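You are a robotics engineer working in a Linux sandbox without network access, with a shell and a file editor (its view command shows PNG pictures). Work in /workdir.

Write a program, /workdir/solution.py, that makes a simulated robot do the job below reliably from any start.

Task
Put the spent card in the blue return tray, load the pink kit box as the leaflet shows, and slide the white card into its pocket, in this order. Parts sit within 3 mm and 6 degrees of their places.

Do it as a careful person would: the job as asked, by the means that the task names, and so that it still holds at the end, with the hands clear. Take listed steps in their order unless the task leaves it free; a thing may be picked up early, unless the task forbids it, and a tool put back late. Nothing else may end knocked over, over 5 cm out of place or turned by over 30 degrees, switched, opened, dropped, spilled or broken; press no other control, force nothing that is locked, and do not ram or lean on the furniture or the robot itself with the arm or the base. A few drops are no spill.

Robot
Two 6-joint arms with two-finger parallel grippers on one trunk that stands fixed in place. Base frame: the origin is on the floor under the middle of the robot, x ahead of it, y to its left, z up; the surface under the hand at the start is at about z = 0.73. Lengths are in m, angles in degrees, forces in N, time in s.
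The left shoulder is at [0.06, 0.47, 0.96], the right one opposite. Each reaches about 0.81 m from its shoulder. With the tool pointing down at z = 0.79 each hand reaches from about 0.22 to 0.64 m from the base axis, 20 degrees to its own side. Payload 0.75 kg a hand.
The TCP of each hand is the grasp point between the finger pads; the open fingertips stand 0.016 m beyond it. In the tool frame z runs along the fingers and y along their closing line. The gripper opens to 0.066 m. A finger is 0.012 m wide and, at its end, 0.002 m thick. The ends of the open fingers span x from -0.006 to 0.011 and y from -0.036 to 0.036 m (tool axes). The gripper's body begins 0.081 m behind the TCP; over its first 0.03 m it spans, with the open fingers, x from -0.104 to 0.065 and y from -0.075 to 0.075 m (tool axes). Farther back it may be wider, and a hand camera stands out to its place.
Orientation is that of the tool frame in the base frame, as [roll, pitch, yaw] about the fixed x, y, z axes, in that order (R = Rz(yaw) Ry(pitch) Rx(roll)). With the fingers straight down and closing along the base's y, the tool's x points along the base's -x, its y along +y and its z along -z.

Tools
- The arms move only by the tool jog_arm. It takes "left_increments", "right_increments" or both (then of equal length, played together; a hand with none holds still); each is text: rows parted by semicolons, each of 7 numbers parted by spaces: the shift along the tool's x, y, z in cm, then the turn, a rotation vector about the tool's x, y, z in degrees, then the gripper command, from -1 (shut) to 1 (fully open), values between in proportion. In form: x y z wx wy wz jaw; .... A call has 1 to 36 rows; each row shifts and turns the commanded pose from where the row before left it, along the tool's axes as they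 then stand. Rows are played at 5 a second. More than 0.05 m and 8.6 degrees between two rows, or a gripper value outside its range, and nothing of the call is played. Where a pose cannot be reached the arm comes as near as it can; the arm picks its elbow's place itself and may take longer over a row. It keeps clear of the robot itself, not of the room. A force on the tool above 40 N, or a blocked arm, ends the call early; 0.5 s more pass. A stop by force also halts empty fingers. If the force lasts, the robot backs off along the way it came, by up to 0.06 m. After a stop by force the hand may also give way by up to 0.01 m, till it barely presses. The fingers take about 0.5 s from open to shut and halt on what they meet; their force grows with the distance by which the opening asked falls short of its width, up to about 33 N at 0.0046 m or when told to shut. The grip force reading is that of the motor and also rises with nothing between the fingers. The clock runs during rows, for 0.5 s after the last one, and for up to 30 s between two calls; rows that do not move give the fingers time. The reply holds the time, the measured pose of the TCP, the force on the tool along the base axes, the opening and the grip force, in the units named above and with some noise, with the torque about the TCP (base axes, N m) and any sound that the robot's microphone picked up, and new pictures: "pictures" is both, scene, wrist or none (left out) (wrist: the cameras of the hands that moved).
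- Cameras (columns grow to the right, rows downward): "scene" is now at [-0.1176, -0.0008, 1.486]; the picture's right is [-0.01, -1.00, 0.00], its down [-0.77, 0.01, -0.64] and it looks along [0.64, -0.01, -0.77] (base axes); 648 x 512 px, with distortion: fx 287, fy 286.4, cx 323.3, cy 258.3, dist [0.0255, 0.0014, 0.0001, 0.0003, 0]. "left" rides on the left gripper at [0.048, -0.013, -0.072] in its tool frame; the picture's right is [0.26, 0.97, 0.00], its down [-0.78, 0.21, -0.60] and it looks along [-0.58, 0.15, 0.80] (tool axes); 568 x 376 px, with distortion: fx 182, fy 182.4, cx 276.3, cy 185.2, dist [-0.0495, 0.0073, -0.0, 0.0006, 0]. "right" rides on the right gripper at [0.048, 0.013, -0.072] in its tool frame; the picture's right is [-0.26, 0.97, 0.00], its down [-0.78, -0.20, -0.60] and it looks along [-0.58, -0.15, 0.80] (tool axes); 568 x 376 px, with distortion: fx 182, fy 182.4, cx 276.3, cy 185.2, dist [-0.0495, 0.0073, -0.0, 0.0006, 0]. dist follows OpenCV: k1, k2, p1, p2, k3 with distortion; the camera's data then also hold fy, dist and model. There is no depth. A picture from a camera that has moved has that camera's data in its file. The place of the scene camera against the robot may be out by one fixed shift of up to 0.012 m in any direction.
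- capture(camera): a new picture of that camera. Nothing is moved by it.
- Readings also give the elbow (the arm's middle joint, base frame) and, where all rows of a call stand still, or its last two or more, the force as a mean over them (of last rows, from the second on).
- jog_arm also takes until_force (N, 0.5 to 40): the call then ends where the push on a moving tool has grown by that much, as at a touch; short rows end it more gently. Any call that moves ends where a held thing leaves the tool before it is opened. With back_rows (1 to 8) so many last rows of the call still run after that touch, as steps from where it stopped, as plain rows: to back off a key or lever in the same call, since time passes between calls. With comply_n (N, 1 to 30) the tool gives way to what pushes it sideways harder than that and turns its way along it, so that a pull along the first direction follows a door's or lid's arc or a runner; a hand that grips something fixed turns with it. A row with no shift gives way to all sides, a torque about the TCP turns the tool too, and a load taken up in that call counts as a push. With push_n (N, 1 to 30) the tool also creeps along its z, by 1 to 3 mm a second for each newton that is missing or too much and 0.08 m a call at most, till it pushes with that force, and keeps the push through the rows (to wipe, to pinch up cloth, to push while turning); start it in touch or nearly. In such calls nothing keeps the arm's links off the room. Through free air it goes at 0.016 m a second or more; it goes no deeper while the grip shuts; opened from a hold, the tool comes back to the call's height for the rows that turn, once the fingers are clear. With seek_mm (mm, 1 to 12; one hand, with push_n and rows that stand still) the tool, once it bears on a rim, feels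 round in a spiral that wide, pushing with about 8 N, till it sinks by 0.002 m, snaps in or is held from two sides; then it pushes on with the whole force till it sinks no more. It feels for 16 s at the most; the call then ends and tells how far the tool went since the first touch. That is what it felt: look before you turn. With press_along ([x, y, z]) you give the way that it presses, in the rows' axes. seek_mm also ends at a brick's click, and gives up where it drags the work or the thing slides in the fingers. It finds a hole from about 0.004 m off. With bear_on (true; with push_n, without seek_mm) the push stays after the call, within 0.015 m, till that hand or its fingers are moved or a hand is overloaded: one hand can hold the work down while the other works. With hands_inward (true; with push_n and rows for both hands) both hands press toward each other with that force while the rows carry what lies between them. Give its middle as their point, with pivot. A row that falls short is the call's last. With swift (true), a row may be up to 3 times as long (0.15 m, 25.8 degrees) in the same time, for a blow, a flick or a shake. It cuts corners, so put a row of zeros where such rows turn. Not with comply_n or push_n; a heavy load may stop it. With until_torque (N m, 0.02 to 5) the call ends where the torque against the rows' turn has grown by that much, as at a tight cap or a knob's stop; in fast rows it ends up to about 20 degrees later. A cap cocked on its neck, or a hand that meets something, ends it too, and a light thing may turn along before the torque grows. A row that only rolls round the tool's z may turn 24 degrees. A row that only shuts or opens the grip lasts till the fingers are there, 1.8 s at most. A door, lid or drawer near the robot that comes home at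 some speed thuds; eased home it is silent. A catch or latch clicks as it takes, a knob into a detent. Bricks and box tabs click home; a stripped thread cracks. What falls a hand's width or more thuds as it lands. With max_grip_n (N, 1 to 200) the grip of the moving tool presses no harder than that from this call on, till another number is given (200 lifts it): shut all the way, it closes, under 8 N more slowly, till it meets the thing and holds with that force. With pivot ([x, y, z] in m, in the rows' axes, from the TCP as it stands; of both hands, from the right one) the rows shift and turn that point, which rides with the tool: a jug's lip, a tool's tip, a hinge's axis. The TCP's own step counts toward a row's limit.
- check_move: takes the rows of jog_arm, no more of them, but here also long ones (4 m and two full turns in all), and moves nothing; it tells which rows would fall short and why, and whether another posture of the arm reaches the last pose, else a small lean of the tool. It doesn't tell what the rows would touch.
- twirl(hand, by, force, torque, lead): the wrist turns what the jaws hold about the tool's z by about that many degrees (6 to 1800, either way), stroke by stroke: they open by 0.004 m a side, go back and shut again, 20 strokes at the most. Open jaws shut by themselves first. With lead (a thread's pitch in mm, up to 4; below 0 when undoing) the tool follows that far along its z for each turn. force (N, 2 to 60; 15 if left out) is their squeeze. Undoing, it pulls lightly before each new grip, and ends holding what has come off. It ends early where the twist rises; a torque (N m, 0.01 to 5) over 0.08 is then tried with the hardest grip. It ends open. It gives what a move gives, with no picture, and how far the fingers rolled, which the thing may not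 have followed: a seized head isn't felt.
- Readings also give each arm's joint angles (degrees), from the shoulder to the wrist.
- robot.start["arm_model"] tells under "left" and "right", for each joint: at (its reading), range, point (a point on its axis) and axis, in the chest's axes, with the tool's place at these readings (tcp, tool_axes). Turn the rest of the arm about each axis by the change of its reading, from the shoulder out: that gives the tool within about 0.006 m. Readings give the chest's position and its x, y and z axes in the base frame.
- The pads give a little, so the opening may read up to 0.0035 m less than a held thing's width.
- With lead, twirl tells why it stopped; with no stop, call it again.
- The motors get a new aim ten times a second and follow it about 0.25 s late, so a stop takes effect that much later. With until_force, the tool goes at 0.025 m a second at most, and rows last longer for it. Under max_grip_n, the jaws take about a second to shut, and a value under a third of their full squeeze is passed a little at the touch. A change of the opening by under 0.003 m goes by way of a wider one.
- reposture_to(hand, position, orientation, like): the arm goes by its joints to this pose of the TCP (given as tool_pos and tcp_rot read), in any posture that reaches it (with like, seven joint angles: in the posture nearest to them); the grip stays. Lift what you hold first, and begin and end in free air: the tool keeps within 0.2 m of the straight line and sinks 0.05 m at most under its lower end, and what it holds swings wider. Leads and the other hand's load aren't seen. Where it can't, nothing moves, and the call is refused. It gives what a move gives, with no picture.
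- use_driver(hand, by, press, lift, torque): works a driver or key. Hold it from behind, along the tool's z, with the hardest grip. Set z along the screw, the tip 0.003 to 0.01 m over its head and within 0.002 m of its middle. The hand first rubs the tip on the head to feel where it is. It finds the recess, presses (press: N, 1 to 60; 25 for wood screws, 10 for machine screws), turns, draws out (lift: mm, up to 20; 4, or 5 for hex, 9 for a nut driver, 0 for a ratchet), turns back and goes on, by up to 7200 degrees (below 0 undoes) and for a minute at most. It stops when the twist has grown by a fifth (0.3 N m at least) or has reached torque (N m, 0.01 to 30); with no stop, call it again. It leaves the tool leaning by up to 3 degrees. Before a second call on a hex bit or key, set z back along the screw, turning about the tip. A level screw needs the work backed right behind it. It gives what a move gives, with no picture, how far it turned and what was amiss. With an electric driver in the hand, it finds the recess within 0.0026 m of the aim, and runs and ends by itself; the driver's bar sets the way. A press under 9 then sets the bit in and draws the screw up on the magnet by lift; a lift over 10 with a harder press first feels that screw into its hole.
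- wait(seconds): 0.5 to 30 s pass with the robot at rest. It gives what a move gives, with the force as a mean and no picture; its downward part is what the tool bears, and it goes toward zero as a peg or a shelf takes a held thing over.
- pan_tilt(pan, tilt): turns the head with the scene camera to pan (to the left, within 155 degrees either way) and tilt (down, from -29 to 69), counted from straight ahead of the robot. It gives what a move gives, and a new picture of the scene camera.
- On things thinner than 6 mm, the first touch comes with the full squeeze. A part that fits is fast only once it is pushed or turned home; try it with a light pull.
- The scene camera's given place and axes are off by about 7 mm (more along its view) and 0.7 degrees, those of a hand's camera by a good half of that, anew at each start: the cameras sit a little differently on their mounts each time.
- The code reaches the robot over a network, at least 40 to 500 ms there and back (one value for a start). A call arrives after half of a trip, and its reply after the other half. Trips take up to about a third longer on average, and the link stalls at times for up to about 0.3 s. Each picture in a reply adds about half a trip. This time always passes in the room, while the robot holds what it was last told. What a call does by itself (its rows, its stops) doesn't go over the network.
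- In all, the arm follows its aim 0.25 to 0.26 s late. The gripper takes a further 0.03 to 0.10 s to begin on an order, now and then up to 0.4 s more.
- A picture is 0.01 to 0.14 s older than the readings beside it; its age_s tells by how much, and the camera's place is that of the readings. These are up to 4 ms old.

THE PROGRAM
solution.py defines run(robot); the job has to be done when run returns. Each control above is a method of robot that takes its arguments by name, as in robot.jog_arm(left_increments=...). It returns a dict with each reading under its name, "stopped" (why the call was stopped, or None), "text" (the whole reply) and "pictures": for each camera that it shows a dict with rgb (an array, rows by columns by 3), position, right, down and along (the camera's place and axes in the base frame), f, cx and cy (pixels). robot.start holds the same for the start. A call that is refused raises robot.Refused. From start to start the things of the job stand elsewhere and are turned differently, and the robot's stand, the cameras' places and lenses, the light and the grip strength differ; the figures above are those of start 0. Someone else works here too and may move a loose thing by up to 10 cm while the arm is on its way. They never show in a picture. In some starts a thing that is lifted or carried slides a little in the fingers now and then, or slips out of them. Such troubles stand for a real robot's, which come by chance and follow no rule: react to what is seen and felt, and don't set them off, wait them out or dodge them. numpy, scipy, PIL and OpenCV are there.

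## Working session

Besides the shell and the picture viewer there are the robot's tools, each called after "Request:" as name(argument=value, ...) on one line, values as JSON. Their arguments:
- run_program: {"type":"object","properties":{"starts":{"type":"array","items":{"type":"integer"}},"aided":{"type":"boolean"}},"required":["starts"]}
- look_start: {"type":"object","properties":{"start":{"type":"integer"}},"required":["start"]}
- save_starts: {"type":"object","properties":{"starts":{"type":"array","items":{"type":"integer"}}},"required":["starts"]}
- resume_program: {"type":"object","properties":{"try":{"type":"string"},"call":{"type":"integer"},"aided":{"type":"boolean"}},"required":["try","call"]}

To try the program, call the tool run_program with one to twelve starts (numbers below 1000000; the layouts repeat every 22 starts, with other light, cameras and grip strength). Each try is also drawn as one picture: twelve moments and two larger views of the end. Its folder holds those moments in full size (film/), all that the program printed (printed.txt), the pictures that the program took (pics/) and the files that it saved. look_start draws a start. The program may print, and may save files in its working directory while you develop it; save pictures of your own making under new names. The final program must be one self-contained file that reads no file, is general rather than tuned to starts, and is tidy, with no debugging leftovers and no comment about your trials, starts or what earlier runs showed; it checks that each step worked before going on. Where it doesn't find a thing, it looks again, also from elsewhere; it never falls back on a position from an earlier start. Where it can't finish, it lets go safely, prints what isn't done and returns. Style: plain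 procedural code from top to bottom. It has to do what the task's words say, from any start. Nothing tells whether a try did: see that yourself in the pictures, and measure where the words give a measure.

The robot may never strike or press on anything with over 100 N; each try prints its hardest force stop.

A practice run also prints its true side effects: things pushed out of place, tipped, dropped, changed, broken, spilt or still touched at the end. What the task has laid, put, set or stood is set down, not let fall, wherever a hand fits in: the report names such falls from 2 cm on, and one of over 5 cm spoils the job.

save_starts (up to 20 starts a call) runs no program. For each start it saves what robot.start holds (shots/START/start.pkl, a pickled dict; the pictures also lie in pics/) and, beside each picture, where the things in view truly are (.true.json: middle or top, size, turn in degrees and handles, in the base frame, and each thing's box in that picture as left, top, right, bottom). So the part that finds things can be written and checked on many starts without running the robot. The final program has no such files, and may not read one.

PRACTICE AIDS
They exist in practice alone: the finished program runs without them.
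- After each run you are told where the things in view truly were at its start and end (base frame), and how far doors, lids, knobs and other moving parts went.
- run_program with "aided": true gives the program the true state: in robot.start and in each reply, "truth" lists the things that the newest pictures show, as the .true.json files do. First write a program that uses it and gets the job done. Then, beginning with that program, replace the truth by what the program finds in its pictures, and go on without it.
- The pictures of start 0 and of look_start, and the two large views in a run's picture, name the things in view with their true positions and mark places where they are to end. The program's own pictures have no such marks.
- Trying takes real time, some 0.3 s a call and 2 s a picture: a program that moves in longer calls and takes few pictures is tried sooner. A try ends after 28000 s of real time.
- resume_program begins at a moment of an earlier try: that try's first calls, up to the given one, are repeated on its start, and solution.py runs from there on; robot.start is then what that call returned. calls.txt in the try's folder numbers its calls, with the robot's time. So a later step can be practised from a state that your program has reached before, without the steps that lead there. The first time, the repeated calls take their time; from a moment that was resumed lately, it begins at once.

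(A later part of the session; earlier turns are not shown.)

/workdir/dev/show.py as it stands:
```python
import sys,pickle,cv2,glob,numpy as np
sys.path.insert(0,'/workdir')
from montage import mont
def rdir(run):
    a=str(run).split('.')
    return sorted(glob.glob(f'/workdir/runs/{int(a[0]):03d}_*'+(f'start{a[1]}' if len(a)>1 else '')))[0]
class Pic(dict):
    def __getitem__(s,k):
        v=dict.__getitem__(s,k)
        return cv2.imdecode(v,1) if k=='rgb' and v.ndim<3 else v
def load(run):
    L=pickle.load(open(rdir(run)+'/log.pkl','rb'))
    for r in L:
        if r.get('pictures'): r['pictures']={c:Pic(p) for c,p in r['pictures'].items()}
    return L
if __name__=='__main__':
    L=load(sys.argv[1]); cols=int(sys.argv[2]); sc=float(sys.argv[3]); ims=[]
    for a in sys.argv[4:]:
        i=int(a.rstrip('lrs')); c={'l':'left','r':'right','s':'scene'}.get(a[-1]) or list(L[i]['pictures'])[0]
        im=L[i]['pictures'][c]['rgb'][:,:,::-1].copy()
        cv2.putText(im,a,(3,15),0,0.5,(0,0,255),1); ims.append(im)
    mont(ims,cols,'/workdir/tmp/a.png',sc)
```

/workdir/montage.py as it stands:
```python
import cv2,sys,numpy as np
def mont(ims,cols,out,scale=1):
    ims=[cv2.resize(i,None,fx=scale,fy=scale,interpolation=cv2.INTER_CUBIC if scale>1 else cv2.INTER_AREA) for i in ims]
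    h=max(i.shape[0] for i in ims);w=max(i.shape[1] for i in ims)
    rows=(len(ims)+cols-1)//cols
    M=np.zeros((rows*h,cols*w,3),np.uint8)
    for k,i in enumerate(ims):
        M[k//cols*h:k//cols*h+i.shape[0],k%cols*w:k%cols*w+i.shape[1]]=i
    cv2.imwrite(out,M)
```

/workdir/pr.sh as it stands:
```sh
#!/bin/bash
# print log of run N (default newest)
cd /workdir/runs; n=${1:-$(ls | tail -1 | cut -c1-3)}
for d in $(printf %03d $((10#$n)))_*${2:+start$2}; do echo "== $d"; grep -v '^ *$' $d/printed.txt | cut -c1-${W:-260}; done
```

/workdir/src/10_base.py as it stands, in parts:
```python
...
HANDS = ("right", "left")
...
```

Request:
run_program(starts=[1,4,5,6], aided=true)

```text
start 1: the program ran to its end; ended at 402 s after 227 calls; force stops 0; side effects: kb card is still touched; picture: runs/014_start1/film.png
truly, at the start (base frame, m): spent card middle [0.368, 0.05, 0.907], turned -90.0 degrees; blue return tray top [0.657, -0.355, 0.733], turned -68.0 degrees; divider middle [0.588, 0.488, 0.786], turned -105.0 degrees; divider middle [0.575, 0.44, 0.786], turned -105.0 degrees; flanged pin middle [0.428, -0.252, 0.759], turned -105.0 degrees; flanged pin middle [0.501, -0.46, 0.755], turned -17.0 degrees; flanged pin middle [0.265, -0.214, 0.755], turned -135.0 degrees; hex stopper middle [0.294, -0.277, 0.747], turned 42.0 degrees; hex stopper middle [0.407, -0.482, 0.747], turned 119.0 degrees; hex stopper middle [0.361, -0.265, 0.751], turned 126.0 degrees; bump stop middle [0.302, -0.118, 0.753], turned -41.0 degrees; bump stop middle [0.29, -0.41, 0.753], turned -39.0 degrees; order card middle [0.562, 0.391, 0.775], turned -15.0 degrees; picking tray middle [0.42, -0.315, 0.735], turned -90.0 degrees; kit box middle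 [0.514, 0.05, 0.844], turned -90.0 degrees; return tray middle [0.657, -0.355, 0.752], turned -68.0 degrees
truly, at the end (base frame, m): spent card middle [0.663, -0.351, 0.735], turned 112.0 degrees; divider middle [0.523, -0.005, 0.852], turned -90.0 degrees; divider middle [0.519, 0.107, 0.852], turned -90.0 degrees; flanged pin middle [0.428, -0.252, 0.759], turned -105.0 degrees; flanged pin middle [0.501, -0.46, 0.755], turned -17.0 degrees; flanged pin middle [0.265, -0.214, 0.755], turned -135.0 degrees; hex stopper middle [0.294, -0.277, 0.747], turned 42.0 degrees; hex stopper middle [0.407, -0.482, 0.747], turned 119.0 degrees; hex stopper middle [0.361, -0.265, 0.751], turned 126.0 degrees; bump stop middle [0.302, -0.118, 0.753], turned -41.0 degrees; bump stop middle [0.29, -0.41, 0.753], turned -39.0 degrees; order card middle [0.365, 0.033, 0.939], turned -90.0 degrees; kit box middle [0.515, 0.05, 0.844], turned -90.0 degrees; picking tray middle [0.42, -0.315, 0.735], turned -90.0 degrees; leaflet middle [0.819, 0.049, 0.993], turned -89.0 degrees

start 4: the program ran to its end; ended at 363 s after 205 calls; force stops 0; side effects: none; picture: runs/014_start4/film.png
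truly, at the start (base frame, m): spent card middle [0.418, 0.0, 0.907], turned -90.0 degrees; blue return tray top [0.648, -0.389, 0.733], turned -85.0 degrees; divider middle [0.588, 0.435, 0.786], turned -100.0 degrees; divider middle [0.58, 0.385, 0.786], turned -100.0 degrees; flanged pin middle [0.334, -0.367, 0.755], turned -111.0 degrees; flanged pin middle [0.457, -0.239, 0.755], turned -47.0 degrees; flanged pin middle [0.513, -0.431, 0.759], turned 31.0 degrees; hex stopper middle [0.336, -0.106, 0.747], turned -149.0 degrees; hex stopper middle [0.336, -0.175, 0.747], turned 85.0 degrees; hex stopper middle [0.373, -0.243, 0.747], turned -23.0 degrees; bump stop middle [0.528, -0.365, 0.757], turned -79.0 degrees; bump stop middle [0.494, -0.52, 0.753], turned -121.0 degrees; order card middle [0.571, 0.335, 0.775], turned -10.0 degrees; kit box middle [0.564, 0.0, 0.844], turned -90.0 degrees; picking tray middle [0.47, -0.365, 0.735], turned -90.0 degrees; return tray middle [0.648, -0.389, 0.752], turned -85.0 degrees
truly, at the end (base frame, m): spent card middle [0.66, -0.382, 0.735], turned 92.0 degrees; blue return tray top [0.65, -0.388, 0.733], turned -86.0 degrees; divider middle [0.568, -0.055, 0.852], turned 90.0 degrees; divider middle [0.57, 0.055, 0.852], turned -90.0 degrees; flanged pin middle [0.334, -0.367, 0.755], turned -111.0 degrees; flanged pin middle [0.457, -0.239, 0.755], turned -47.0 degrees; flanged pin middle [0.513, -0.431, 0.759], turned 31.0 degrees; hex stopper middle [0.336, -0.106, 0.747], turned -149.0 degrees; hex stopper middle [0.336, -0.175, 0.747], turned 85.0 degrees; hex stopper middle [0.373, -0.243, 0.747], turned -23.0 degrees; bump stop middle [0.528, -0.365, 0.757], turned -79.0 degrees; bump stop middle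 [0.494, -0.52, 0.753], turned -121.0 degrees; order card middle [0.415, -0.001, 0.907], turned -90.0 degrees; picking tray middle [0.47, -0.365, 0.735], turned -90.0 degrees; slotted stand middle [0.58, 0.385, 0.745], turned -100.0 degrees

start 5: the program ran to its end; ended at 182 s after 81 calls; force stops 0; side effects: none; picture: runs/014_start5/film.png
truly, at the start (base frame, m): spent card middle [0.418, 0.05, 0.907], turned -90.0 degrees; blue return tray top [0.678, -0.361, 0.733], turned -88.0 degrees; divider middle [0.44, 0.464, 0.786], turned -62.0 degrees; divider middle [0.463, 0.42, 0.786], turned -62.0 degrees; flanged pin middle [0.342, -0.138, 0.755], turned -173.0 degrees; flanged pin middle [0.351, -0.353, 0.755], turned -168.0 degrees; flanged pin middle [0.34, -0.218, 0.755], turned -136.0 degrees; hex stopper middle [0.34, 0.104, 0.747], turned -6.0 degrees; hex stopper middle [0.419, -0.257, 0.751], turned 110.0 degrees; hex stopper middle [0.622, -0.201, 0.747], turned 85.0 degrees; bump stop middle [0.54, -0.281, 0.757], turned -73.0 degrees; bump stop middle [0.515, -0.479, 0.753], turned 15.0 degrees; order card middle [0.487, 0.375, 0.775], turned 28.0 degrees; kit box middle [0.564, 0.05, 0.844], turned -90.0 degrees; slotted stand middle [0.463, 0.42, 0.745], turned -62.0 degrees; picking tray middle [0.47, -0.315, 0.735], turned -90.0 degrees
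truly, at the end (base frame, m): spent card middle [0.69, -0.363, 0.735], turned -90.0 degrees; blue return tray top [0.675, -0.362, 0.733], turned -90.0 degrees; divider middle [0.44, 0.464, 0.786], turned -62.0 degrees; divider middle [0.474, 0.39, 0.792], turned -62.0 degrees; flanged pin middle [0.342, -0.138, 0.755], turned -173.0 degrees; flanged pin middle [0.351, -0.353, 0.755], turned -168.0 degrees; flanged pin middle [0.34, -0.218, 0.755], turned -136.0 degrees; hex stopper middle [0.34, 0.104, 0.747], turned -6.0 degrees; hex stopper middle [0.419, -0.257, 0.751], turned 110.0 degrees; hex stopper middle [0.622, -0.201, 0.747], turned 85.0 degrees; bump stop middle [0.54, -0.281, 0.757], turned -73.0 degrees; bump stop middle [0.515, -0.479, 0.753], turned 15.0 degrees; order card middle [0.487, 0.374, 0.775], turned 28.0 degrees; slotted stand middle [0.463, 0.42, 0.745], turned -62.0 degrees; kit box middle [0.565, 0.05, 0.844], turned -90.0 degrees; picking tray middle [0.47, -0.315, 0.735], turned -90.0 degrees

start 6: the program ran to its end; ended at 202 s after 99 calls; force stops 0; side effects: none; picture: runs/014_start6/film.png
truly, at the start (base frame, m): spent card middle [0.368, -0.05, 0.907], turned -90.0 degrees; blue return tray top [0.623, -0.458, 0.733], turned -105.0 degrees; divider middle [0.584, 0.328, 0.786], turned -117.0 degrees; divider middle [0.561, 0.283, 0.786], turned -117.0 degrees; flanged pin middle [0.442, -0.381, 0.759], turned 11.0 degrees; flanged pin middle [0.293, -0.395, 0.755], turned 101.0 degrees; flanged pin middle [0.306, -0.223, 0.755], turned -144.0 degrees; hex stopper middle [0.282, -0.301, 0.747], turned 166.0 degrees; hex stopper middle [0.458, -0.57, 0.747], turned 86.0 degrees; hex stopper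 middle [0.287, -0.077, 0.747], turned 70.0 degrees; bump stop middle [0.421, -0.48, 0.757], turned -102.0 degrees; bump stop middle [0.304, -0.568, 0.753], turned -83.0 degrees; order card middle [0.538, 0.238, 0.775], turned -27.0 degrees; scrap tray middle [0.465, 0.775, 0.752], turned -90.0 degrees; picking tray middle [0.42, -0.415, 0.735], turned -90.0 degrees; kit box middle [0.514, -0.05, 0.844], turned -90.0 degrees
truly, at the end (base frame, m): spent card middle [0.629, -0.466, 0.735], turned -106.0 degrees; blue return tray top [0.62, -0.457, 0.733], turned -105.0 degrees; divider middle [0.351, 0.003, 0.818], turned 180.0 degrees; divider middle [0.561, 0.283, 0.786], turned -117.0 degrees; flanged pin middle [0.442, -0.381, 0.759], turned 11.0 degrees; flanged pin middle [0.293, -0.395, 0.755], turned 101.0 degrees; flanged pin middle [0.306, -0.223, 0.755], turned -144.0 degrees; hex stopper middle [0.282, -0.301, 0.747], turned 166.0 degrees; hex stopper middle [0.458, -0.57, 0.747], turned 86.0 degrees; hex stopper middle [0.287, -0.077, 0.747], turned 70.0 degrees; bump stop middle [0.421, -0.48, 0.757], turned -102.0 degrees; bump stop middle [0.304, -0.568, 0.753], turned -83.0 degrees; order card middle [0.538, 0.238, 0.775], turned -27.0 degrees; kit box middle [0.515, -0.05, 0.844], turned -90.0 degrees; leaflet middle [0.823, -0.059, 0.993], turned -91.0 degrees; slotted stand middle [0.561, 0.283, 0.745], turned -117.0 degrees
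```

```bash
cd /workdir; ./pr.sh 14 4 | grep -v settle | cut -c1-230 | tail -n +12 | head -120
```

```text
[44]   locate spent card (-153.3 3.1 140.4 | yaw 90.0 lean 1.8) moved [ 3.1   1.29  0.4   1.82 -0.01  0.  ] 70 0.93 0.89 (308, 0.89) 
[46]   locate spent card (-153.5 3.2 140.9 | yaw 90.0 lean 2.0) moved [ 0.07  0.19  0.46  0.12 -0.02 -0.02] 141 0.93 0.90 (286, 0.88) 
[50]   locate spent card (-152.6 1.9 200.2 | yaw 90.1 lean 3.0) moved [-0.93  0.27  0.43  0.54  0.86 -0.17] 28 1.00 0.96 (289, 0.97) w 0.0
[53]   locate tray (78.9 -386.2 -0.1 | yaw 94.6 lean 0.1) moved [-2.91  1.54  1.73 -0.01 -0.02 -0.67] 55 0.98 0.92 ('nobox', 0) 
[54]   locate spent card (116.3 -379.1 71.9 | yaw -85.1 lean 29.7) moved [-0.14 -0.14 -0.01 -0.08  0.13 -0.02] 28 1.00 0.97 ('nobox', 0) w 0.0
[62]   locate spent card (117.9 -383.1 6.9 | yaw -85.7 lean 30.5) moved [ 0.51  0.25  0.21  0.15 -0.47  0.07] 28 1.00 0.90 ('nobox', 0) w 0.0
[72]   yellow 0.86329085
[72]   truth [([90, -382, 4], 92.0, 90)]
[72] PLAN divider (0.0 -55.0 74.0 | yaw 0.0 lean 0.0) -17.2 ('left', 0.003, '(-75.5 447.8 100.2 | yaw 169.9 lean 164.1)', '->', 'hand', '(-215.0 0.7 270.0 | yaw 90.3 lean 0.0)')
[75]   locate divider (18.9 431.7 7.0 | yaw 170.2 lean 1.7) moved [-1.58  0.07 -0.43 -1.26 -0.1   0.17] 96 0.93 0.94 ('nobox', 3) 
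[77]   locate divider (18.6 432.0 7.5 | yaw 170.2 lean 1.8) moved [ 0.32 -0.23  0.45 -0.06 -0.27  0.02] 191 0.89 0.92 ('nobox', 0) 
[82]   locate divider (19.9 435.0 45.1 | yaw 170.7 lean 1.8) moved [-1.3   0.19  0.25 -0.09  0.74  0.01] 40 0.93 0.88 ('nobox', 13) w 1.9
[83]   truth [([-205, 9, 264], -177.0, 2), ([10, 385, 8], -100.0, 0)]
[83] PLAN divider (0.0 -55.0 74.0 | yaw 0.0 lean 0.0) -3.7 ('right', 0.003, '(-203.3 -51.0 359.1 | yaw -86.8 lean 146.9)', '->', 'goal', '(0.0 -55.0 74.0 | yaw 0.0 lean 0.0)')
[85]   locate divider (-203.4 3.7 268.2 | yaw 92.6 lean 3.2) moved [-3.05 -0.56 -0.14 -1.83 -0.01  0.14] 72 0.97 0.95 (425, 0.89) w 1.9
[87]   locate divider (-203.3 3.0 269.6 | yaw 92.5 lean 3.3) moved [-0.46 -0.17  1.39 -0.13  0.05 -0.06] 140 0.99 0.94 (375, 0.92) w 1.9
[93]   locate divider (-202.3 3.1 265.1 | yaw 92.6 lean 3.8) moved [ 0.86 -0.7  -0.2  -0.67 -0.58  0.24] 39 1.00 0.96 (300, 0.91) w 1.8
[96]   stage 0 [-1.44 -2.   -6.09 -1.42 -1.36 -3.51] None
[98]   locate divider (3.4 -56.6 190.4 | yaw -0.4 lean 1.0) moved [ 5.14 -0.31 -0.3   0.13  0.19 -0.29] 142 0.94 0.89 (323, 0.92) w 1.8
[101]   stage 1 [-0.06  1.09  0.5  -0.06  0.81  0.67] [10.5, 13.4, 2.8]
[103]   locate divider (-0.3 -52.9 185.4 | yaw -0.4 lean 1.1) moved [-0.19  0.99  0.96  0.71  0.56 -0.47] 142 0.89 0.87 (288, 0.93) w 1.8
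[106]   stage 2 [-0.48 -0.71 -9.53 -0.47 -1.54 -8.3 ] [-1.9, -2.0, 1.0]
[108]   locate divider (-0.5 -57.4 149.3 | yaw 0.4 lean 1.3) moved [-0.15 -1.29 -0.62 -0.81 -0.    0.17] 162 0.80 0.84 (240, 0.93) w 1.8
[109]   stage 3 [-0.87 -1.88 -7.17 -0.87 -1.99 -5.53] [2.2, 3.8, 1.9]
[111]   locate divider (-1.6 -56.2 105.2 | yaw -0.3 lean 1.5) moved [-0.34  0.44 -2.49  0.63  1.14 -0.25] 154 0.78 0.91 (215, 0.99) w 1.8
[113]   stage 4 [-0.8  -1.59 -2.17 -0.79  0.46 -2.13] [3.0, 3.5, 3.4]
[115]   locate divider (-4.4 -55.9 89.4 | yaw -0.7 lean 2.0) moved [-3.79 -0.43 -0.33 -0.25  1.99 -0.28] 63 0.97 0.92 (217, 1.0) w 1.8
[116]   stage 5 [-0.1   0.88  0.8  -0.1   1.15  0.35] [2.7, 4.7, 9.1]
[118]   locate divider (-1.5 -55.3 71.5 | yaw -0.6 lean 1.1) moved [-1.53 -1.62 -4.08 -0.26  1.2  -0.58] 65 0.90 0.94 (219, 1.0) w 2.1
[122]   locate divider (-1.6 -56.4 71.7 | yaw -0.2 lean 0.9) moved [-0.14 -1.1   0.21 -0.34 -0.35  0.39] 132 0.98 0.95 (270, 0.67) 
[122]   truth [([-2, -55, 74], 90.0, 0), ([10, 385, 8], -100.0, 0)]
[122] PLAN divider (0.0 55.0 74.0 | yaw 0.0 lean 0.0) -4.5 ('left', 0.003, '(-90.1 399.3 101.9 | yaw 170.4 lean 164.0)', '->', 'goal', '(0.0 55.0 74.0 | yaw 0.0 lean 0.0)')
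[125]   locate divider (8.5 386.3 9.3 | yaw 170.6 lean 0.1) moved [-4.95 -4.31 -0.09 -0.36  0.07  0.26] 97 0.99 0.91 ('nobox', 6) 
[127]   locate divider (8.3 386.6 9.4 | yaw 170.6 lean 0.2) moved [ 0.23 -0.27  0.11 -0.07  0.05  0.  ] 193 0.98 0.90 ('nobox', 0) 
[131]   locate divider (8.0 386.7 48.1 | yaw 170.4 lean 0.8) moved [-1.2   0.17  1.1  -0.35  0.86 -0.42] 40 0.97 0.86 ('nobox', 28) w 1.9
[134]   stage 0 [ 4.    0.82 -3.34  3.87  8.47  0.1 ] None
[136]   locate divider (0.7 60.8 189.3 | yaw -177.9 lean 1.4) moved [ 1.59 -0.99 -3.7   0.1  -1.79  0.43] 129 0.91 0.93 (295, 0.91) w 1.9
[139]   stage 1 [ 1.91 -0.13 -1.12  1.91  0.19  0.36] [10.9, -13.2, 3.0]
[141]   locate divider (2.4 54.7 184.4 | yaw -179.9 lean 0.3) moved [-0.16  0.33  0.71  0.48 -0.08  0.05] 131 0.75 0.86 (247, 0.92) w 1.9
[146]   stage 2 [-0.72  0.54 -0.02 -0.72  0.71 -0.32] [10.1, -12.9, 2.6]
[148]   locate divider (-0.8 55.6 159.1 | yaw -180.0 lean 0.1) moved [ 0.15 -0.04  0.24 -0.02 -0.06  0.  ] 137 0.81 0.83 (201, 0.94) w 1.9
[149]   stage 3 [0.25 1.37 0.68 0.25 2.39 2.1 ] [2.2, -2.4, 2.5]
[151]   locate divider (0.2 56.8 115.9 | yaw -179.8 lean 0.4) moved [ 0.54 -0.3  -0.14 -0.32 -0.23 -0.02] 153 0.92 0.94 (184, 0.99) w 1.9
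[154]   stage 4 [-0.33  0.15  2.3  -0.33 -0.41  2.36] [1.8, -2.4, 1.8]
[156]   locate divider (-0.4 55.6 93.8 | yaw -179.8 lean 0.2) moved [ 0.05 -0.33 -0.24 -0.11 -0.05  0.34] 76 0.88 0.93 (139, 0.99) w 1.9
[158]   stage 5 [0.65 0.45 1.42 0.64 2.07 2.76] [2.1, -3.8, 3.3]
[160]   locate divider (-0.0 55.9 75.2 | yaw -179.8 lean 0.1) moved [ 0.73 -0.02 -2.25 -0.15 -0.27 -0.09] 68 0.97 0.97 (143, 0.98) w 1.9
[164]   locate divider (0.0 55.4 73.8 | yaw -179.0 lean 1.6) moved [-0.05  0.53 -1.46 -1.32 -1.    0.71] 171 0.79 0.95 (213, 0.56) 
[164]   truth [([-2, -55, 74], 90.0, 0), ([0, 55, 74], -90.0, 0)]
[164] PLAN white card (-152.0 0.0 140.0 | yaw 90.0 lean 3.0) -1.6 ('left', 0.001, '(0.9 333.2 81.9 | yaw 170.7 lean 164.0)', '->', 'goal', '(-152.0 0.0 140.0 | yaw 90.0 lean 3.0)')
[167]   locate white card (-1.8 339.0 9.2 | yaw 170.7 lean 0.7) moved [ 2.85 -6.92 -0.09 -0.73 -0.01  0.34] 48 0.96 0.86 ('nobox', 3) 
[169]   locate white card (-1.9 339.4 9.2 | yaw 170.6 lean 0.3) moved [ 0.13 -0.4  -0.   -0.38 -0.   -0.08] 96 0.96 0.84 ('nobox', 0) 
[173]   locate white card (-0.5 338.9 51.9 | yaw 170.2 lean 1.1) moved [-0.7   0.32 -0.43  0.11  0.64 -0.11] 31 0.97 0.95 ('nobox', 14) w 0.2
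[176]   stage 0 [10.25  1.96  3.35 13.66  2.    0.91] None
[178]   locate white card (-145.0 -0.5 199.0 | yaw 91.2 lean 4.5) moved [-2.83 -0.21 -1.21  0.01 -0.88  0.1 ] 98 0.98 0.85 (155, 0.97) w 0.2
[183]   stage 1 [ 0.24 -0.64  1.46  0.86 -0.64  1.78] [1.2, -1.4, 3.5]
[185]   locate white card (-157.5 -0.5 190.6 | yaw 90.2 lean 2.9) moved [ 0.03  0.2  -0.93  0.32  0.16 -0.06] 105 0.96 0.89 (180, 0.9) w 0.2
[189]   stage 2 [-1.87  0.86 -0.29 -2.41  0.87 -1.82] [-6.5, 6.7, -0.9]
[191]   locate white card (-152.2 0.5 180.4 | yaw 90.0 lean 2.5) moved [-0.19  0.19  0.32  0.2  -0.01  0.14] 107 0.96 0.91 (188, 0.88) w 0.2
[192]   stage 3 [-2.54 -0.53  2.04 -1.64 -0.53  1.71] [9.3, -10.9, 1.5]
[194]   locate white card (-152.3 -0.1 169.8 | yaw 90.0 lean 2.3) moved [ 0.4   0.24 -0.12  0.19 -0.01 -0.22] 106 0.96 0.91 (187, 0.89) w 0.2
[196]   stage 4 [-1.21 -0.75  0.15 -0.96 -0.75 -0.36] [0.3, -0.8, 6.7]
[198]   locate white card (-151.7 -0.4 139.8 | yaw 90.0 lean 3.2) moved [ 0.4  -0.47 -0.22 -0.35 -0.09 -0.03] 65 0.91 0.81 (191, 0.9) w 0.2
[202]   locate white card (-152.2 -0.4 140.2 | yaw 90.1 lean 4.0) moved [-0.02  0.44  0.45 -0.77  0.01  0.1 ] 122 0.93 0.87 (206, 0.82) 
[202]   truth [([-155, -1, 140], -90.0, 5)]
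cpu 25.175479547 wall 484.0597634315491 calls 206 pics 91
```

```bash
cd /workdir && ./pr.sh 14 5 | cut -c1-250 | tail -n 32; ./pr.sh 14 6 | cut -c1-250 | tail -n 36
```

```text
[70]   yellow 0.9479167
[70]   truth [([120, -413, 4], -90.0, 90)]
[70] PLAN divider (0.0 -55.0 74.0 | yaw 0.0 lean 0.0) -18.0 ('left', 0.003, '(-176.7 331.5 100.6 | yaw -151.3 lean 141.2)', '->', 'goal', '(0.0 -55.0 74.0 | yaw 0.0 lean 0.0)')
[73]   locate divider (-104.5 370.3 8.2 | yaw 27.7 lean 0.3) moved [ 4.58  1.98  0.02  0.73 -0.1  -0.27] 93 0.99 0.92 ('nobox', 0) 
[75]   locate divider (-104.5 370.3 8.0 | yaw 27.6 lean 0.2) moved [ 0.02 -0.01 -0.21  0.03 -0.17 -0.1 ] 181 0.97 0.92 ('nobox', 0) 
[76]     settle [-0.4  -2.09 -0.14]
[77]     settle [ 0.7  -1.1  -0.09]
[80]   locate divider (-108.4 369.0 48.0 | yaw 28.0 lean 1.3) moved [-3.85  0.35 -2.33  0.17  1.45 -0.03] 57 1.00 0.85 ('nobox', 0) w 2.1
Traceback (most recent call last):
  File "solution.py", line 1645, in run
    try: _main(_Rec(robot))
         ~~~~~^^^^^^^^^^^^^
  File "solution.py", line 1617, in run
    fill(place)
    ~~~~^^^^^^^
  File "solution.py", line 1589, in fill
    put(grasp["hand"], target)
    ~~~^^^^^^^^^^^^^^^^^^^^^^^
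  File "solution.py", line 1496, in put
    goal = hover(hand, place)
  File "solution.py", line 1489, in hover
    travel(hand, shift(0, 0, place["lift"]) @ tool)
    ~~~~~~^^^^^^^^^^^^^^^^^^^^^^^^^^^^^^^^^^^^^^^^^
  File "solution.py", line 881, in travel
    return follow(hand, path, rest=2)
  File "solution.py", line 769, in follow
    play(hand, commands, rest)
    ~~~~^^^^^^^^^^^^^^^^^^^^^^
  File "solution.py", line 740, in play
    raise Trouble(f"the {hand} arm stopped: {reply['stopped']}")
<run_path>.Trouble: the left arm stopped: stopped in row 9 (left hand): the held thing left the tool; the commanded pose is now the measured one
cpu 10.95271889 wall 226.9431278705597 calls 82 pics 38
[72] PLAN divider (0.0 -55.0 74.0 | yaw 0.0 lean 0.0) -16.4 ('left', 0.003, '(-23.2 422.1 99.9 | yaw 151.9 lean 156.1)', '->', 'hand', '(-166.7 51.1 270.0 | yaw 89.6 lean 0.0)')
[75]   locate divider (65.4 375.2 7.2 | yaw -27.7 lean 0.3) moved [ 4.82 -1.49 -0.05 -0.44 -0.02  0.  ] 76 1.00 0.95 ('nobox', 2) 
[77]   locate divider (65.8 374.8 6.4 | yaw -27.8 lean 0.2) moved [ 0.65 -0.19 -0.77 -0.08 -0.1  -0.06] 161 0.99 0.95 ('nobox', 0) 
[78]     settle [-1.99  1.64 -0.13]
[79]     settle [-0.64  0.73 -0.  ]
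[82]   locate divider (57.9 378.1 39.4 | yaw -27.9 lean 1.6) moved [-6.51 -0.93 -2.3  -0.63  1.14 -0.26] 47 0.83 0.86 ('nobox', 57) w 2.4
[83]   truth [([-169, 54, 234], 179.0, 4), ([41, 333, 8], -117.0, 0)]
[83] PLAN divider (0.0 -55.0 74.0 | yaw 0.0 lean 0.0) -5.0 ('right', 0.003, '(-171.0 -45.8 354.2 | yaw -90.8 lean 163.4)', '->', 'goal', '(0.0 -55.0 74.0 | yaw 0.0 lean 0.0)')
[85]   locate divider (-169.4 43.4 262.9 | yaw -91.1 lean 1.5) moved [ 5.56  0.58 -0.19  1.37  0.04 -0.28] 85 0.96 0.87 (477, 0.97) w 2.4
[87]   locate divider (-169.6 44.6 263.9 | yaw -91.2 lean 2.4) moved [-1.4  -0.17  1.12  0.99 -0.07 -0.09] 173 0.81 0.82 (447, 0.97) w 2.4
[88]     settle [ 1.27 -0.93  0.32]
[89]     settle [ 0.33 -0.65  0.17]
[94]   locate divider (-172.4 46.6 264.3 | yaw -92.5 lean 2.5) moved [-2.64 -0.41 -0.03 -0.95  1.27 -1.33] 41 0.66 0.72 (414, 0.98) w 0.0
[97]   stage 0 [-1.29  1.74  1.57 -1.29  2.7   0.51] None
[99]   locate divider (1.3 -51.2 187.9 | yaw 180.0 lean 1.0) moved [-2.96 -1.1  -8.51 -0.83  0.03 -0.25] 136 0.49 0.37 (323, 0.98) w 0.0
[99]   locate divider (4.7 -51.5 187.7 | yaw 179.8 lean 1.0) moved [-6.32 -0.79 -8.75 -0.78  0.06 -0.43] 135 0.47 0.37 (323, 0.98) w 0.0
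Traceback (most recent call last):
  File "solution.py", line 1645, in run
    try: _main(_Rec(robot))
         ~~~~~^^^^^^^^^^^^^
  File "solution.py", line 1617, in run
    fill(place)
    ~~~~^^^^^^^
  File "solution.py", line 1589, in fill
    put(grasp["hand"], target)
    ~~~^^^^^^^^^^^^^^^^^^^^^^^
  File "solution.py", line 1501, in put
    lower(hand, goal, way_in(thing["kind"], place), cameras)
    ~~~~~^^^^^^^^^^^^^^^^^^^^^^^^^^^^^^^^^^^^^^^^^^^^^^^^^^^
  File "solution.py", line 1461, in lower
    check_hold(hand, cameras)
    ~~~~~~~~~~^^^^^^^^^^^^^^^
  File "solution.py", line 1381, in check_hold
    raise Trouble(f"the {thing['kind']} does not show in the {hand} hand")
<run_path>.Trouble: the divider does not show in the right hand
cpu 14.191318863 wall 256.66949939727783 calls 100 pics 44
```

```bash
cd /workdir && ./pr.sh 14 1 | grep -v settle | cut -c1-230 | tail -n 62; sed -n 80,100p runs/014_start6/calls.txt | cut -c1-200
```

```text
[147]   stage 3 [-2.13 -0.   -0.38 -2.14 -1.32 -1.19] [2.2, -2.3, 1.7]
[149]   locate divider (-3.4 55.5 109.4 | yaw 179.4 lean 1.6) moved [ 1.23 -0.99 -3.89 -0.35 -1.33 -0.32] 123 0.81 0.91 (180, 0.93) w 1.9
[151]   stage 4 [-1.64  0.61  0.39 -1.65 -0.62  0.24] [2.1, -1.5, 2.6]
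[153]   locate divider (-0.4 55.5 89.8 | yaw 179.7 lean 1.5) moved [-1.28 -0.55 -2.55  0.07  1.54 -0.04] 57 0.95 0.88 (179, 0.89) w 1.9
[154]   stage 5 [-2.69 -0.32 -1.01 -2.69  0.16 -2.91] [-8.7, 6.6, -0.7]
[156]   locate divider (-2.2 55.1 73.2 | yaw 180.0 lean 0.2) moved [-0.53 -0.09 -0.08 -0.02  0.29 -0.17] 47 0.95 0.86 (203, 0.87) w 1.9
[160]   locate divider (-3.5 56.3 73.5 | yaw -179.9 lean 0.5) moved [ 1.24 -1.17  0.26 -0.19 -0.31  0.14] 115 0.93 0.96 (224, 0.57) 
[160]   truth [([3, -55, 74], -90.0, 0), ([-1, 57, 74], -90.0, 2)]
[160] PLAN white card (-152.0 0.0 140.0 | yaw 90.0 lean 3.0) -0.7 ('left', 0.001, '(41.7 338.9 80.9 | yaw 165.0 lean 178.8)', '->', 'goal', '(-152.0 0.0 140.0 | yaw 90.0 lean 3.0)')
[163]   locate white card (31.3 344.3 8.7 | yaw 164.7 lean 2.4) moved [ 8.44 -0.96 -0.31 -1.2  -0.02 -0.33] 43 0.95 0.92 ('nobox', 0) 
[165]   locate white card (30.3 345.2 9.3 | yaw 164.6 lean 2.8) moved [ 1.17 -0.62  0.59 -0.36 -0.02 -0.05] 86 0.95 0.91 ('nobox', 0) 
[169]   locate white card (27.7 343.5 48.3 | yaw 164.7 lean 2.2) moved [-0.12  0.6  -0.16  0.39  0.12  0.04] 25 1.00 0.89 ('nobox', 0) w 0.0
[172]   stage 0 [6.97 4.07 4.9  9.08 4.09 2.78] None
[174]   locate white card (-149.8 3.3 200.2 | yaw 90.3 lean 3.5) moved [-0.65 -0.05 -1.71  0.16  0.39 -0.2 ] 80 0.82 0.75 (141, 0.92) w 0.0
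[177]   stage 1 [-0.33 -0.43  0.19  0.32 -0.43  0.54] [2.0, -1.8, 6.0]
[179]   locate white card (-157.8 1.5 183.0 | yaw 89.9 lean 3.2) moved [ 1.79  0.26 -7.38  0.24 -1.39 -0.39] 91 0.91 0.86 (158, 0.98) w 0.0
[181]   stage 2 [-2.22  0.52 -0.89 -2.08  0.52 -2.26] [-7.1, 7.4, -3.5]
[183]   locate white card (-152.6 -0.3 179.6 | yaw 89.8 lean 2.2) moved [-0.72  0.55  0.1   0.47  0.49 -0.23] 92 0.91 0.87 (165, 0.96) w 0.0
[185]   stage 3 [-0.32  0.2   3.79 -0.71  0.2   4.42] [0.5, 0.1, 6.5]
[187]   locate white card (-152.1 -4.4 171.8 | yaw 89.7 lean 4.5) moved [-4.63  1.67 -0.32  1.49  3.98 -0.08] 95 0.89 0.86 (165, 0.97) w 0.1
[187]   SNAG 0.011346488196860294
[188]   stage 1 [ 1.84  2.   -1.99  2.24  2.   -3.09] [-6.4, 10.6, -3.9]
[190]   locate white card (-153.7 1.9 188.3 | yaw 90.4 lean 4.7) moved [-0.2  -2.15  0.66 -1.82  0.28  0.27] 84 0.91 0.83 (158, 0.96) w 0.0
[195]   stage 2 [-2.42  1.14 -1.61 -3.05  1.14 -2.21] [-3.8, 4.2, 3.1]
[197]   locate white card (-153.0 0.2 178.8 | yaw 89.5 lean 2.5) moved [-0.89  0.33 -0.37  0.29  0.48 -0.29] 94 0.89 0.85 (165, 0.98) w 0.0
[198]   stage 3 [-1.35  2.2   0.86 -0.91  2.2   0.69] [-1.0, 2.2, 6.0]
[200]   locate white card (-152.0 -4.7 168.8 | yaw 89.7 lean 5.9) moved [-6.91  0.98 -0.04  0.85  5.67 -0.23] 96 0.88 0.84 (164, 0.98) w 0.1
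[200]   SNAG 0.01105267079938807
[201]   stage 1 [-0.45  0.6  -5.07  0.33  0.6  -6.37] [-6.3, 11.6, -4.4]
[203]   locate white card (-155.0 0.2 184.8 | yaw 90.5 lean 4.0) moved [-0.23 -1.43  0.5  -1.19  0.52  0.34] 85 0.86 0.85 (160, 0.96) w 0.0
[208]   stage 2 [-1.07 -0.85 -3.53 -2.3  -0.84 -4.76] [2.7, -5.0, 6.5]
[210]   locate white card (-152.0 -3.4 176.8 | yaw 89.6 lean 1.7) moved [-2.74  1.85 -0.05  1.46  1.61  0.02] 97 0.88 0.87 (159, 0.97) w 0.1
[212]   stage 3 [-1.85 -0.4   1.96 -2.18 -0.4   1.98] [-9.7, 14.3, 1.4]
[214]   locate white card (-151.9 -6.6 170.4 | yaw 89.7 lean 5.1) moved [-6.26  1.51  0.33  1.34  4.75  0.03] 98 0.83 0.84 (156, 0.95) w 0.3
[214]   SNAG 0.011131429232013296
[215]   stage 1 [ 1.75  0.   -3.51  1.66  0.   -4.58] [-1.7, 3.4, -0.4]
[217]   locate white card (-154.4 0.3 186.4 | yaw 89.6 lean 5.5) moved [ 0.39 -3.18  0.22 -2.62  0.23 -0.4 ] 87 0.83 0.85 (153, 0.94) w 0.0
[222]   stage 2 [-0.82 -0.16  0.09 -1.06 -0.16 -0.7 ] [-6.4, 9.5, -4.0]
[224]   locate white card (-152.9 -0.8 180.1 | yaw 89.8 lean 3.2) moved [-1.42 -0.06 -0.61 -0.04  1.8  -0.15] 94 0.87 0.84 (155, 0.93) w 0.0
[225]   stage 3 [ 0.07  0.88  0.07  0.49  0.88 -0.19] [-6.7, 10.1, -2.2]
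[227]   locate white card (-151.6 -12.0 170.2 | yaw 89.1 lean 10.2) moved [-12.64   0.15   1.55  -0.05   9.54  -0.45] 101 0.87 0.85 (152, 0.95) w 0.0
[227]   SNAG 0.019759821018936363
Traceback (most recent call last):
  File "solution.py", line 1645, in run
    try: _main(_Rec(robot))
         ~~~~~^^^^^^^^^^^^^
  File "solution.py", line 1617, in run
    fill(place)
    ~~~~^^^^^^^
  File "solution.py", line 1589, in fill
    put(grasp["hand"], target)
    ~~~^^^^^^^^^^^^^^^^^^^^^^^
  File "solution.py", line 1501, in put
    lower(hand, goal, way_in(thing["kind"], place), cameras)
    ~~~~~^^^^^^^^^^^^^^^^^^^^^^^^^^^^^^^^^^^^^^^^^^^^^^^^^^^
  File "solution.py", line 1457, in lower
    glide(hand, pose @ inverse(thing["pose"]), 0.004, free=False)
    ~~~~~^^^^^^^^^^^^^^^^^^^^^^^^^^^^^^^^^^^^^^^^^^^^^^^^^^^^^^^^
  File "solution.py", line 789, in glide
    raise Trouble(f"the {hand} arm does not reach")
<run_path>.Trouble: the left arm does not reach
cpu 33.359171429 wall 561.3984653949738 calls 228 pics 101
80 159.7 s jog_arm
81 161.9 s jog_arm
82 162.1 s capture
83 167.8 s jog_arm
84 173.6 s jog_arm
85 173.8 s capture
86 175.8 s jog_arm
87 176.1 s capture
88 178.0 s jog_arm
89 179.0 s jog_arm
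90 180.7 s jog_arm
91 182.5 s jog_arm
92 184.6 s jog_arm
93 189.9 s jog_arm
94 190.1 s capture
95 195.0 s jog_arm
96 200.3 s jog_arm
97 200.5 s capture
98 200.9 s capture
99 201.4 s capture
```

View /workdir/runs/014_start5/film.png

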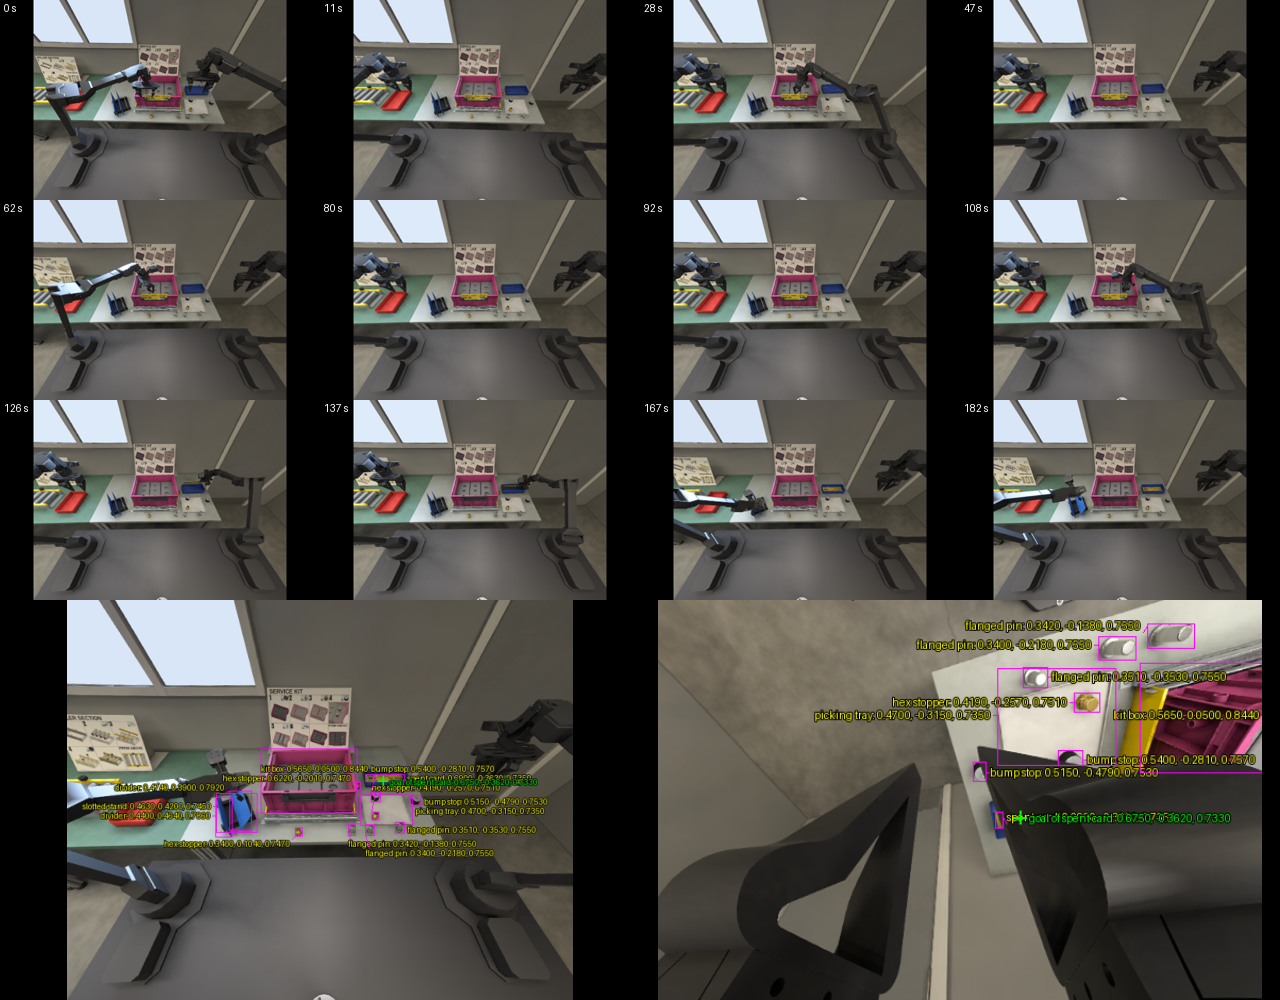

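```bash
cd /workdir && python3 - <<'EOF'
import sys; sys.path.insert(0,'dev')
from off import *
for run,rng in (('14.5',range(76,82)),('14.6',range(86,100))):
    L=load(run)
    for i in rng:
        r=L[i]; print(run,i,r['call'],r['tag'][:40],r.get('t'),r.get('stopped'),[ (h,r.get(h+'_grip_width'),r.get(h+'_finger_force'),r.get(h+'_contact_force')) for h in HANDS if h+'_grip_width' in r], [k for k in r if 'hear' in k or 'sound' in k and r[k]])
L=load('14.5'); print(L[81]['text'][:1200]); print(L[81]['args'])
print([t for t in L[81]['truth'] if t['name'] in('divider','order card')])
EOF
python3 dev/show.py 14.6 3 0.75 82l 85r 87r 94r 98r 99l
```

```text
14.5 76 jog_arm play<follow<glide<take<fill 172.3 None [('right', 0.0297, 0.1, [4.1, 0.5, 1.6]), ('left', 0.0209, 0.1, [-5.0, 2.2, 2.2])] []
14.5 77 jog_arm play<follow<glide<settle<take<fill 173.4 None [('right', 0.0297, 0.1, [4.2, 0.3, 1.6]), ('left', 0.0209, 0.0, [-3.6, 2.4, 1.4])] []
14.5 78 jog_arm play<grip<take<fill 175.3 None [('right', 0.0297, 0.1, [4.4, -0.2, 1.9]), ('left', 0.0021, 33.1, [-3.1, 2.7, 1.1])] []
14.5 79 jog_arm play<follow<glide<take<fill 177.7 None [('right', 0.0297, 0.2, [3.0, -0.6, 1.2]), ('left', 0.0021, 33.1, [-0.6, 0.5, -5.3])] []
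14.5 80 capture hand_view<look<check_hold<take<fill None None [] []
14.5 81 jog_arm play<follow<travel<hover<put<fill 181.7 stopped in row 9 (left hand): the held thing left the tool; the commanded pose is now the measured one [('right', 0.0297, 0.1, [1.0, 0.9, 1.4]), ('left', 0.0, 25.5, [-0.4, -0.6, 2.9])] []
14.6 86 jog_arm play<follow<glide<take<fill 175.8 None [('right', 0.0212, 0.0, [7.6, 7.6, 5.2]), ('left', 0.0024, 26.2, [-2.6, 2.9, -2.3])] []
14.6 87 capture hand_view<look<take<fill None None [] []
14.6 88 jog_arm play<follow<glide<take<fill 178.0 None [('right', 0.0212, 0.1, [7.3, 7.8, 4.1]), ('left', 0.0024, 25.5, [-1.8, 2.3, -2.7])] []
14.6 89 jog_arm play<follow<glide<settle<take<fill 179.0 None [('right', 0.0212, 0.0, [6.2, 7.3, 4.2]), ('left', 0.0024, 26.0, [-2.4, 3.3, -1.7])] []
14.6 90 jog_arm play<grip<take<fill 180.7 None [('right', 0.0, 19.8, [5.7, 6.6, 3.2]), ('left', 0.0024, 26.0, [-1.1, 2.5, -1.1])] []
14.6 91 jog_arm play<grip<let_go<take<fill 182.5 None [('right', 0.0, 19.9, [5.2, 6.3, 3.8]), ('left', 0.0189, 0.1, [-4.3, 3.7, -2.9])] ['heard']
14.6 92 jog_arm play<follow<glide<let_go<take<fill 184.6 None [('right', 0.0, 19.7, [5.4, 5.4, 2.7]), ('left', 0.0189, 0.0, [-1.0, -0.2, -4.6])] []
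14.6 93 jog_arm play<follow<travel<go_home<take<fill 189.9 None [('right', 0.0, 19.5, [3.1, 4.0, 2.3]), ('left', 0.0189, 0.1, [4.9, 0.9, 1.5])] []
14.6 94 capture hand_view<look<check_hold<take<fill None None [] []
14.6 95 jog_arm play<follow<travel<hover<put<fill 195.0 None [('right', 0.0, 19.9, [-7.6, -7.7, -3.9]), ('left', 0.0189, 0.2, [4.4, -0.2, 1.1])] []
14.6 96 jog_arm play<follow<travel<look_at<put<fill 200.3 None [('right', 0.0, 19.5, [-2.4, -3.3, -0.4]), ('left', 0.0189, 0.0, [-4.7, 3.5, -1.0])] []
14.6 97 capture hand_view<look<look_at<put<fill None None [] []
14.6 98 capture hand_view<look<check_hold<lower<put<fill None None [] []
14.6 99 capture hand_view<look<check_hold<lower<put<fill None None [] []
t: 181.7
left_tool_pos: [0.4051, 0.3343, 0.9704]
left_tcp_rot: [-177.6, 43.3, -151.4]
left_contact_force: [-0.4, -0.6, 2.9]
left_moment: [0.01, 0.05, 0.08]
left_grip_width: 0.0
left_finger_force: 25.5
left_joint angles: [41.2, -5.0, 0.0, 124.7, -51.7, 53.2, 98.6]
left_elbow: [0.0834, 0.4489, 1.2639]
right_tool_pos: [0.3238, -0.4959, 1.0793]
right_tcp_rot: [179.4, -1.5, -176.3]
right_contact_force: [1.0, 0.9, 1.4]
right_moment: [-0.03, 0.1, -0.01]
right_grip_width: 0.0297
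right_finger_force: 0.1
right_joint angles: [-5.8, -16.6, 0.0, 103.9, 0.3, 94.4, -9.6]
right_elbow: [0.0316, -0.468, 1.2646]
left joints allow a turn about the tool's z of: [270.0, -70.0]
chest position: [-0.0, 0.0001, 0.9601]
chest axes: [[1.0, 0.0, 0.0], [0.0, 1.0, 0.0], [0.0, 0.0, 1.0]]
head pan, tilt: [0.1, 50.1]
stopped in row 9 (left hand): the held thing left the tool; the commanded pose is now the measured one
{'left_increments': '-0.53709 -0.44796 -0.78115 0.11924 -0.77751 -0.18018 -1.00000; -0.70901 -0.72514 -0.84955 0.15195 -0.88925 0.14760 -1.00000; -0.98489 -1.02908 -1.34622 0.22518 -1.08884 0.20130 -1.00000; -0.69403 -0.73798 -1.07978 0.17818 -0.63395 0.14945 -1.00000; -0.57132 -0.62009 -0.99685 0.16899 -0.42056 0.13857 -1.00000; -0.61898 -0.69126 -1.22769 0.22046 -0.32684 0.18149 -1.00000; -0.74944 -0.87734 -1.77869 0.35575 -0.15088 0.30310 -1.00000; -0.72913 -0.92580 -2.23358 0.52843 0.26275 0.47996 -1.00000; -0.18788 -0.26296 -0.71606 0.19226 0.17582 0.18271 -1.00000; -1.04001 -2.12931 -0.05338 -0.08984 -1.75167 -0.28203 -1.00000; -1.90924 -1.91995 -1.20931 1.48876 -2.23793 -1.81827 -1.00000; -1.41131 -1.43095 -0.90052 1.11537 -1.64608 -1.46399 -1.00000; -1.68822 -1.70341 -1.10601 1.34732 -1.95327 -1.89223 -1.00000; -1.78233 -1.79023 -1.19739 1.43523 -2.03940 -2.17693 -1.00000; -1.73401 -1.73321 -1.19240 1.40517 -1.95651 -2.30912 -1.00000; -1.68580 -1.67150 -1.18689 1.36919 -1.86921 -2.43971 -1.00000; -1.63809 -1.60514 -1.18066 1.32702 -1.77778 -2.56823 -1.00000; -1.59129 -1.53424 -1.17350 1.27847 -1.68256 -2.69422 -1.00000; -1.54580 -1.45895 -1.16520 1.22333 -1.58391 -2.81722 -1.00000; -1.50201 -1.37945 -1.15552 1.16147 -1.48223 -2.93677 -1.00000; -1.46030 -1.29599 -1.14422 1.09277 -1.37794 -3.05243 -1.00000; -0.38425 -0.34547 -0.30187 0.28277 -0.35472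 -0.84517 -1.00000; 2.26654 -0.69931 0.69268 -0.63859 2.47763 3.46678 -1.00000; 2.14465 -0.77521 0.75554 -0.47547 2.21647 3.23904 -1.00000; 2.12460 -0.82032 0.81005 -0.36301 2.23779 3.24736 -1.00000; 2.09974 -0.86336 0.86616 -0.24944 2.25335 3.25503 -1.00000; 2.07026 -0.90384 0.92340 -0.13502 2.26308 3.26206 -1.00000; 2.03644 -0.94131 0.98129 -0.02003 2.26694 3.26847 -1.00000; 1.99863 -0.97532 1.03934 0.09525 2.26489 3.27428 -1.00000; 1.95723 -1.00545 1.09705 0.21053 2.25690 3.27951 -1.00000; 1.91276 -1.03137 1.15393 0.32553 2.24295 3.28418 -1.00000; 1.85019 -1.04446 1.19965 0.43588 2.20485 3.26130 -1.00000; 1.81723 -1.06934 1.26279 0.55258 2.19738 3.29192 -1.00000; 1.76704 -1.08119 1.31429 0.66496 2.16560 3.29507 -1.00000; 1.71625 -1.08813 1.36305 0.77586 2.12792 3.29776 -1.00000; 0.97718 -0.65386 0.83702 0.51017 1.23800 1.95133 -1.00000'}
[{'name': 'divider', 'centre': [0.44, 0.464, 0.786], 'size': [0.003, 0.262, 0.096], 'yaw': -62.0, 'tilt': 0, 'foot_top_z': [0.738, 0.834]}, {'name': 'divider', 'centre': [0.474, 0.39, 0.792], 'size': [0.003, 0.262, 0.096], 'yaw': -62.0, 'tilt': 43, 'foot_top_z': [0.756, 0.828]}, {'name': 'order card', 'centre': [0.487, 0.374, 0.775], 'size': [0.21, 0.001, 0.074], 'yaw': 28.0, 'tilt': 2, 'foot_top_z': [0.738, 0.812]}]
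```

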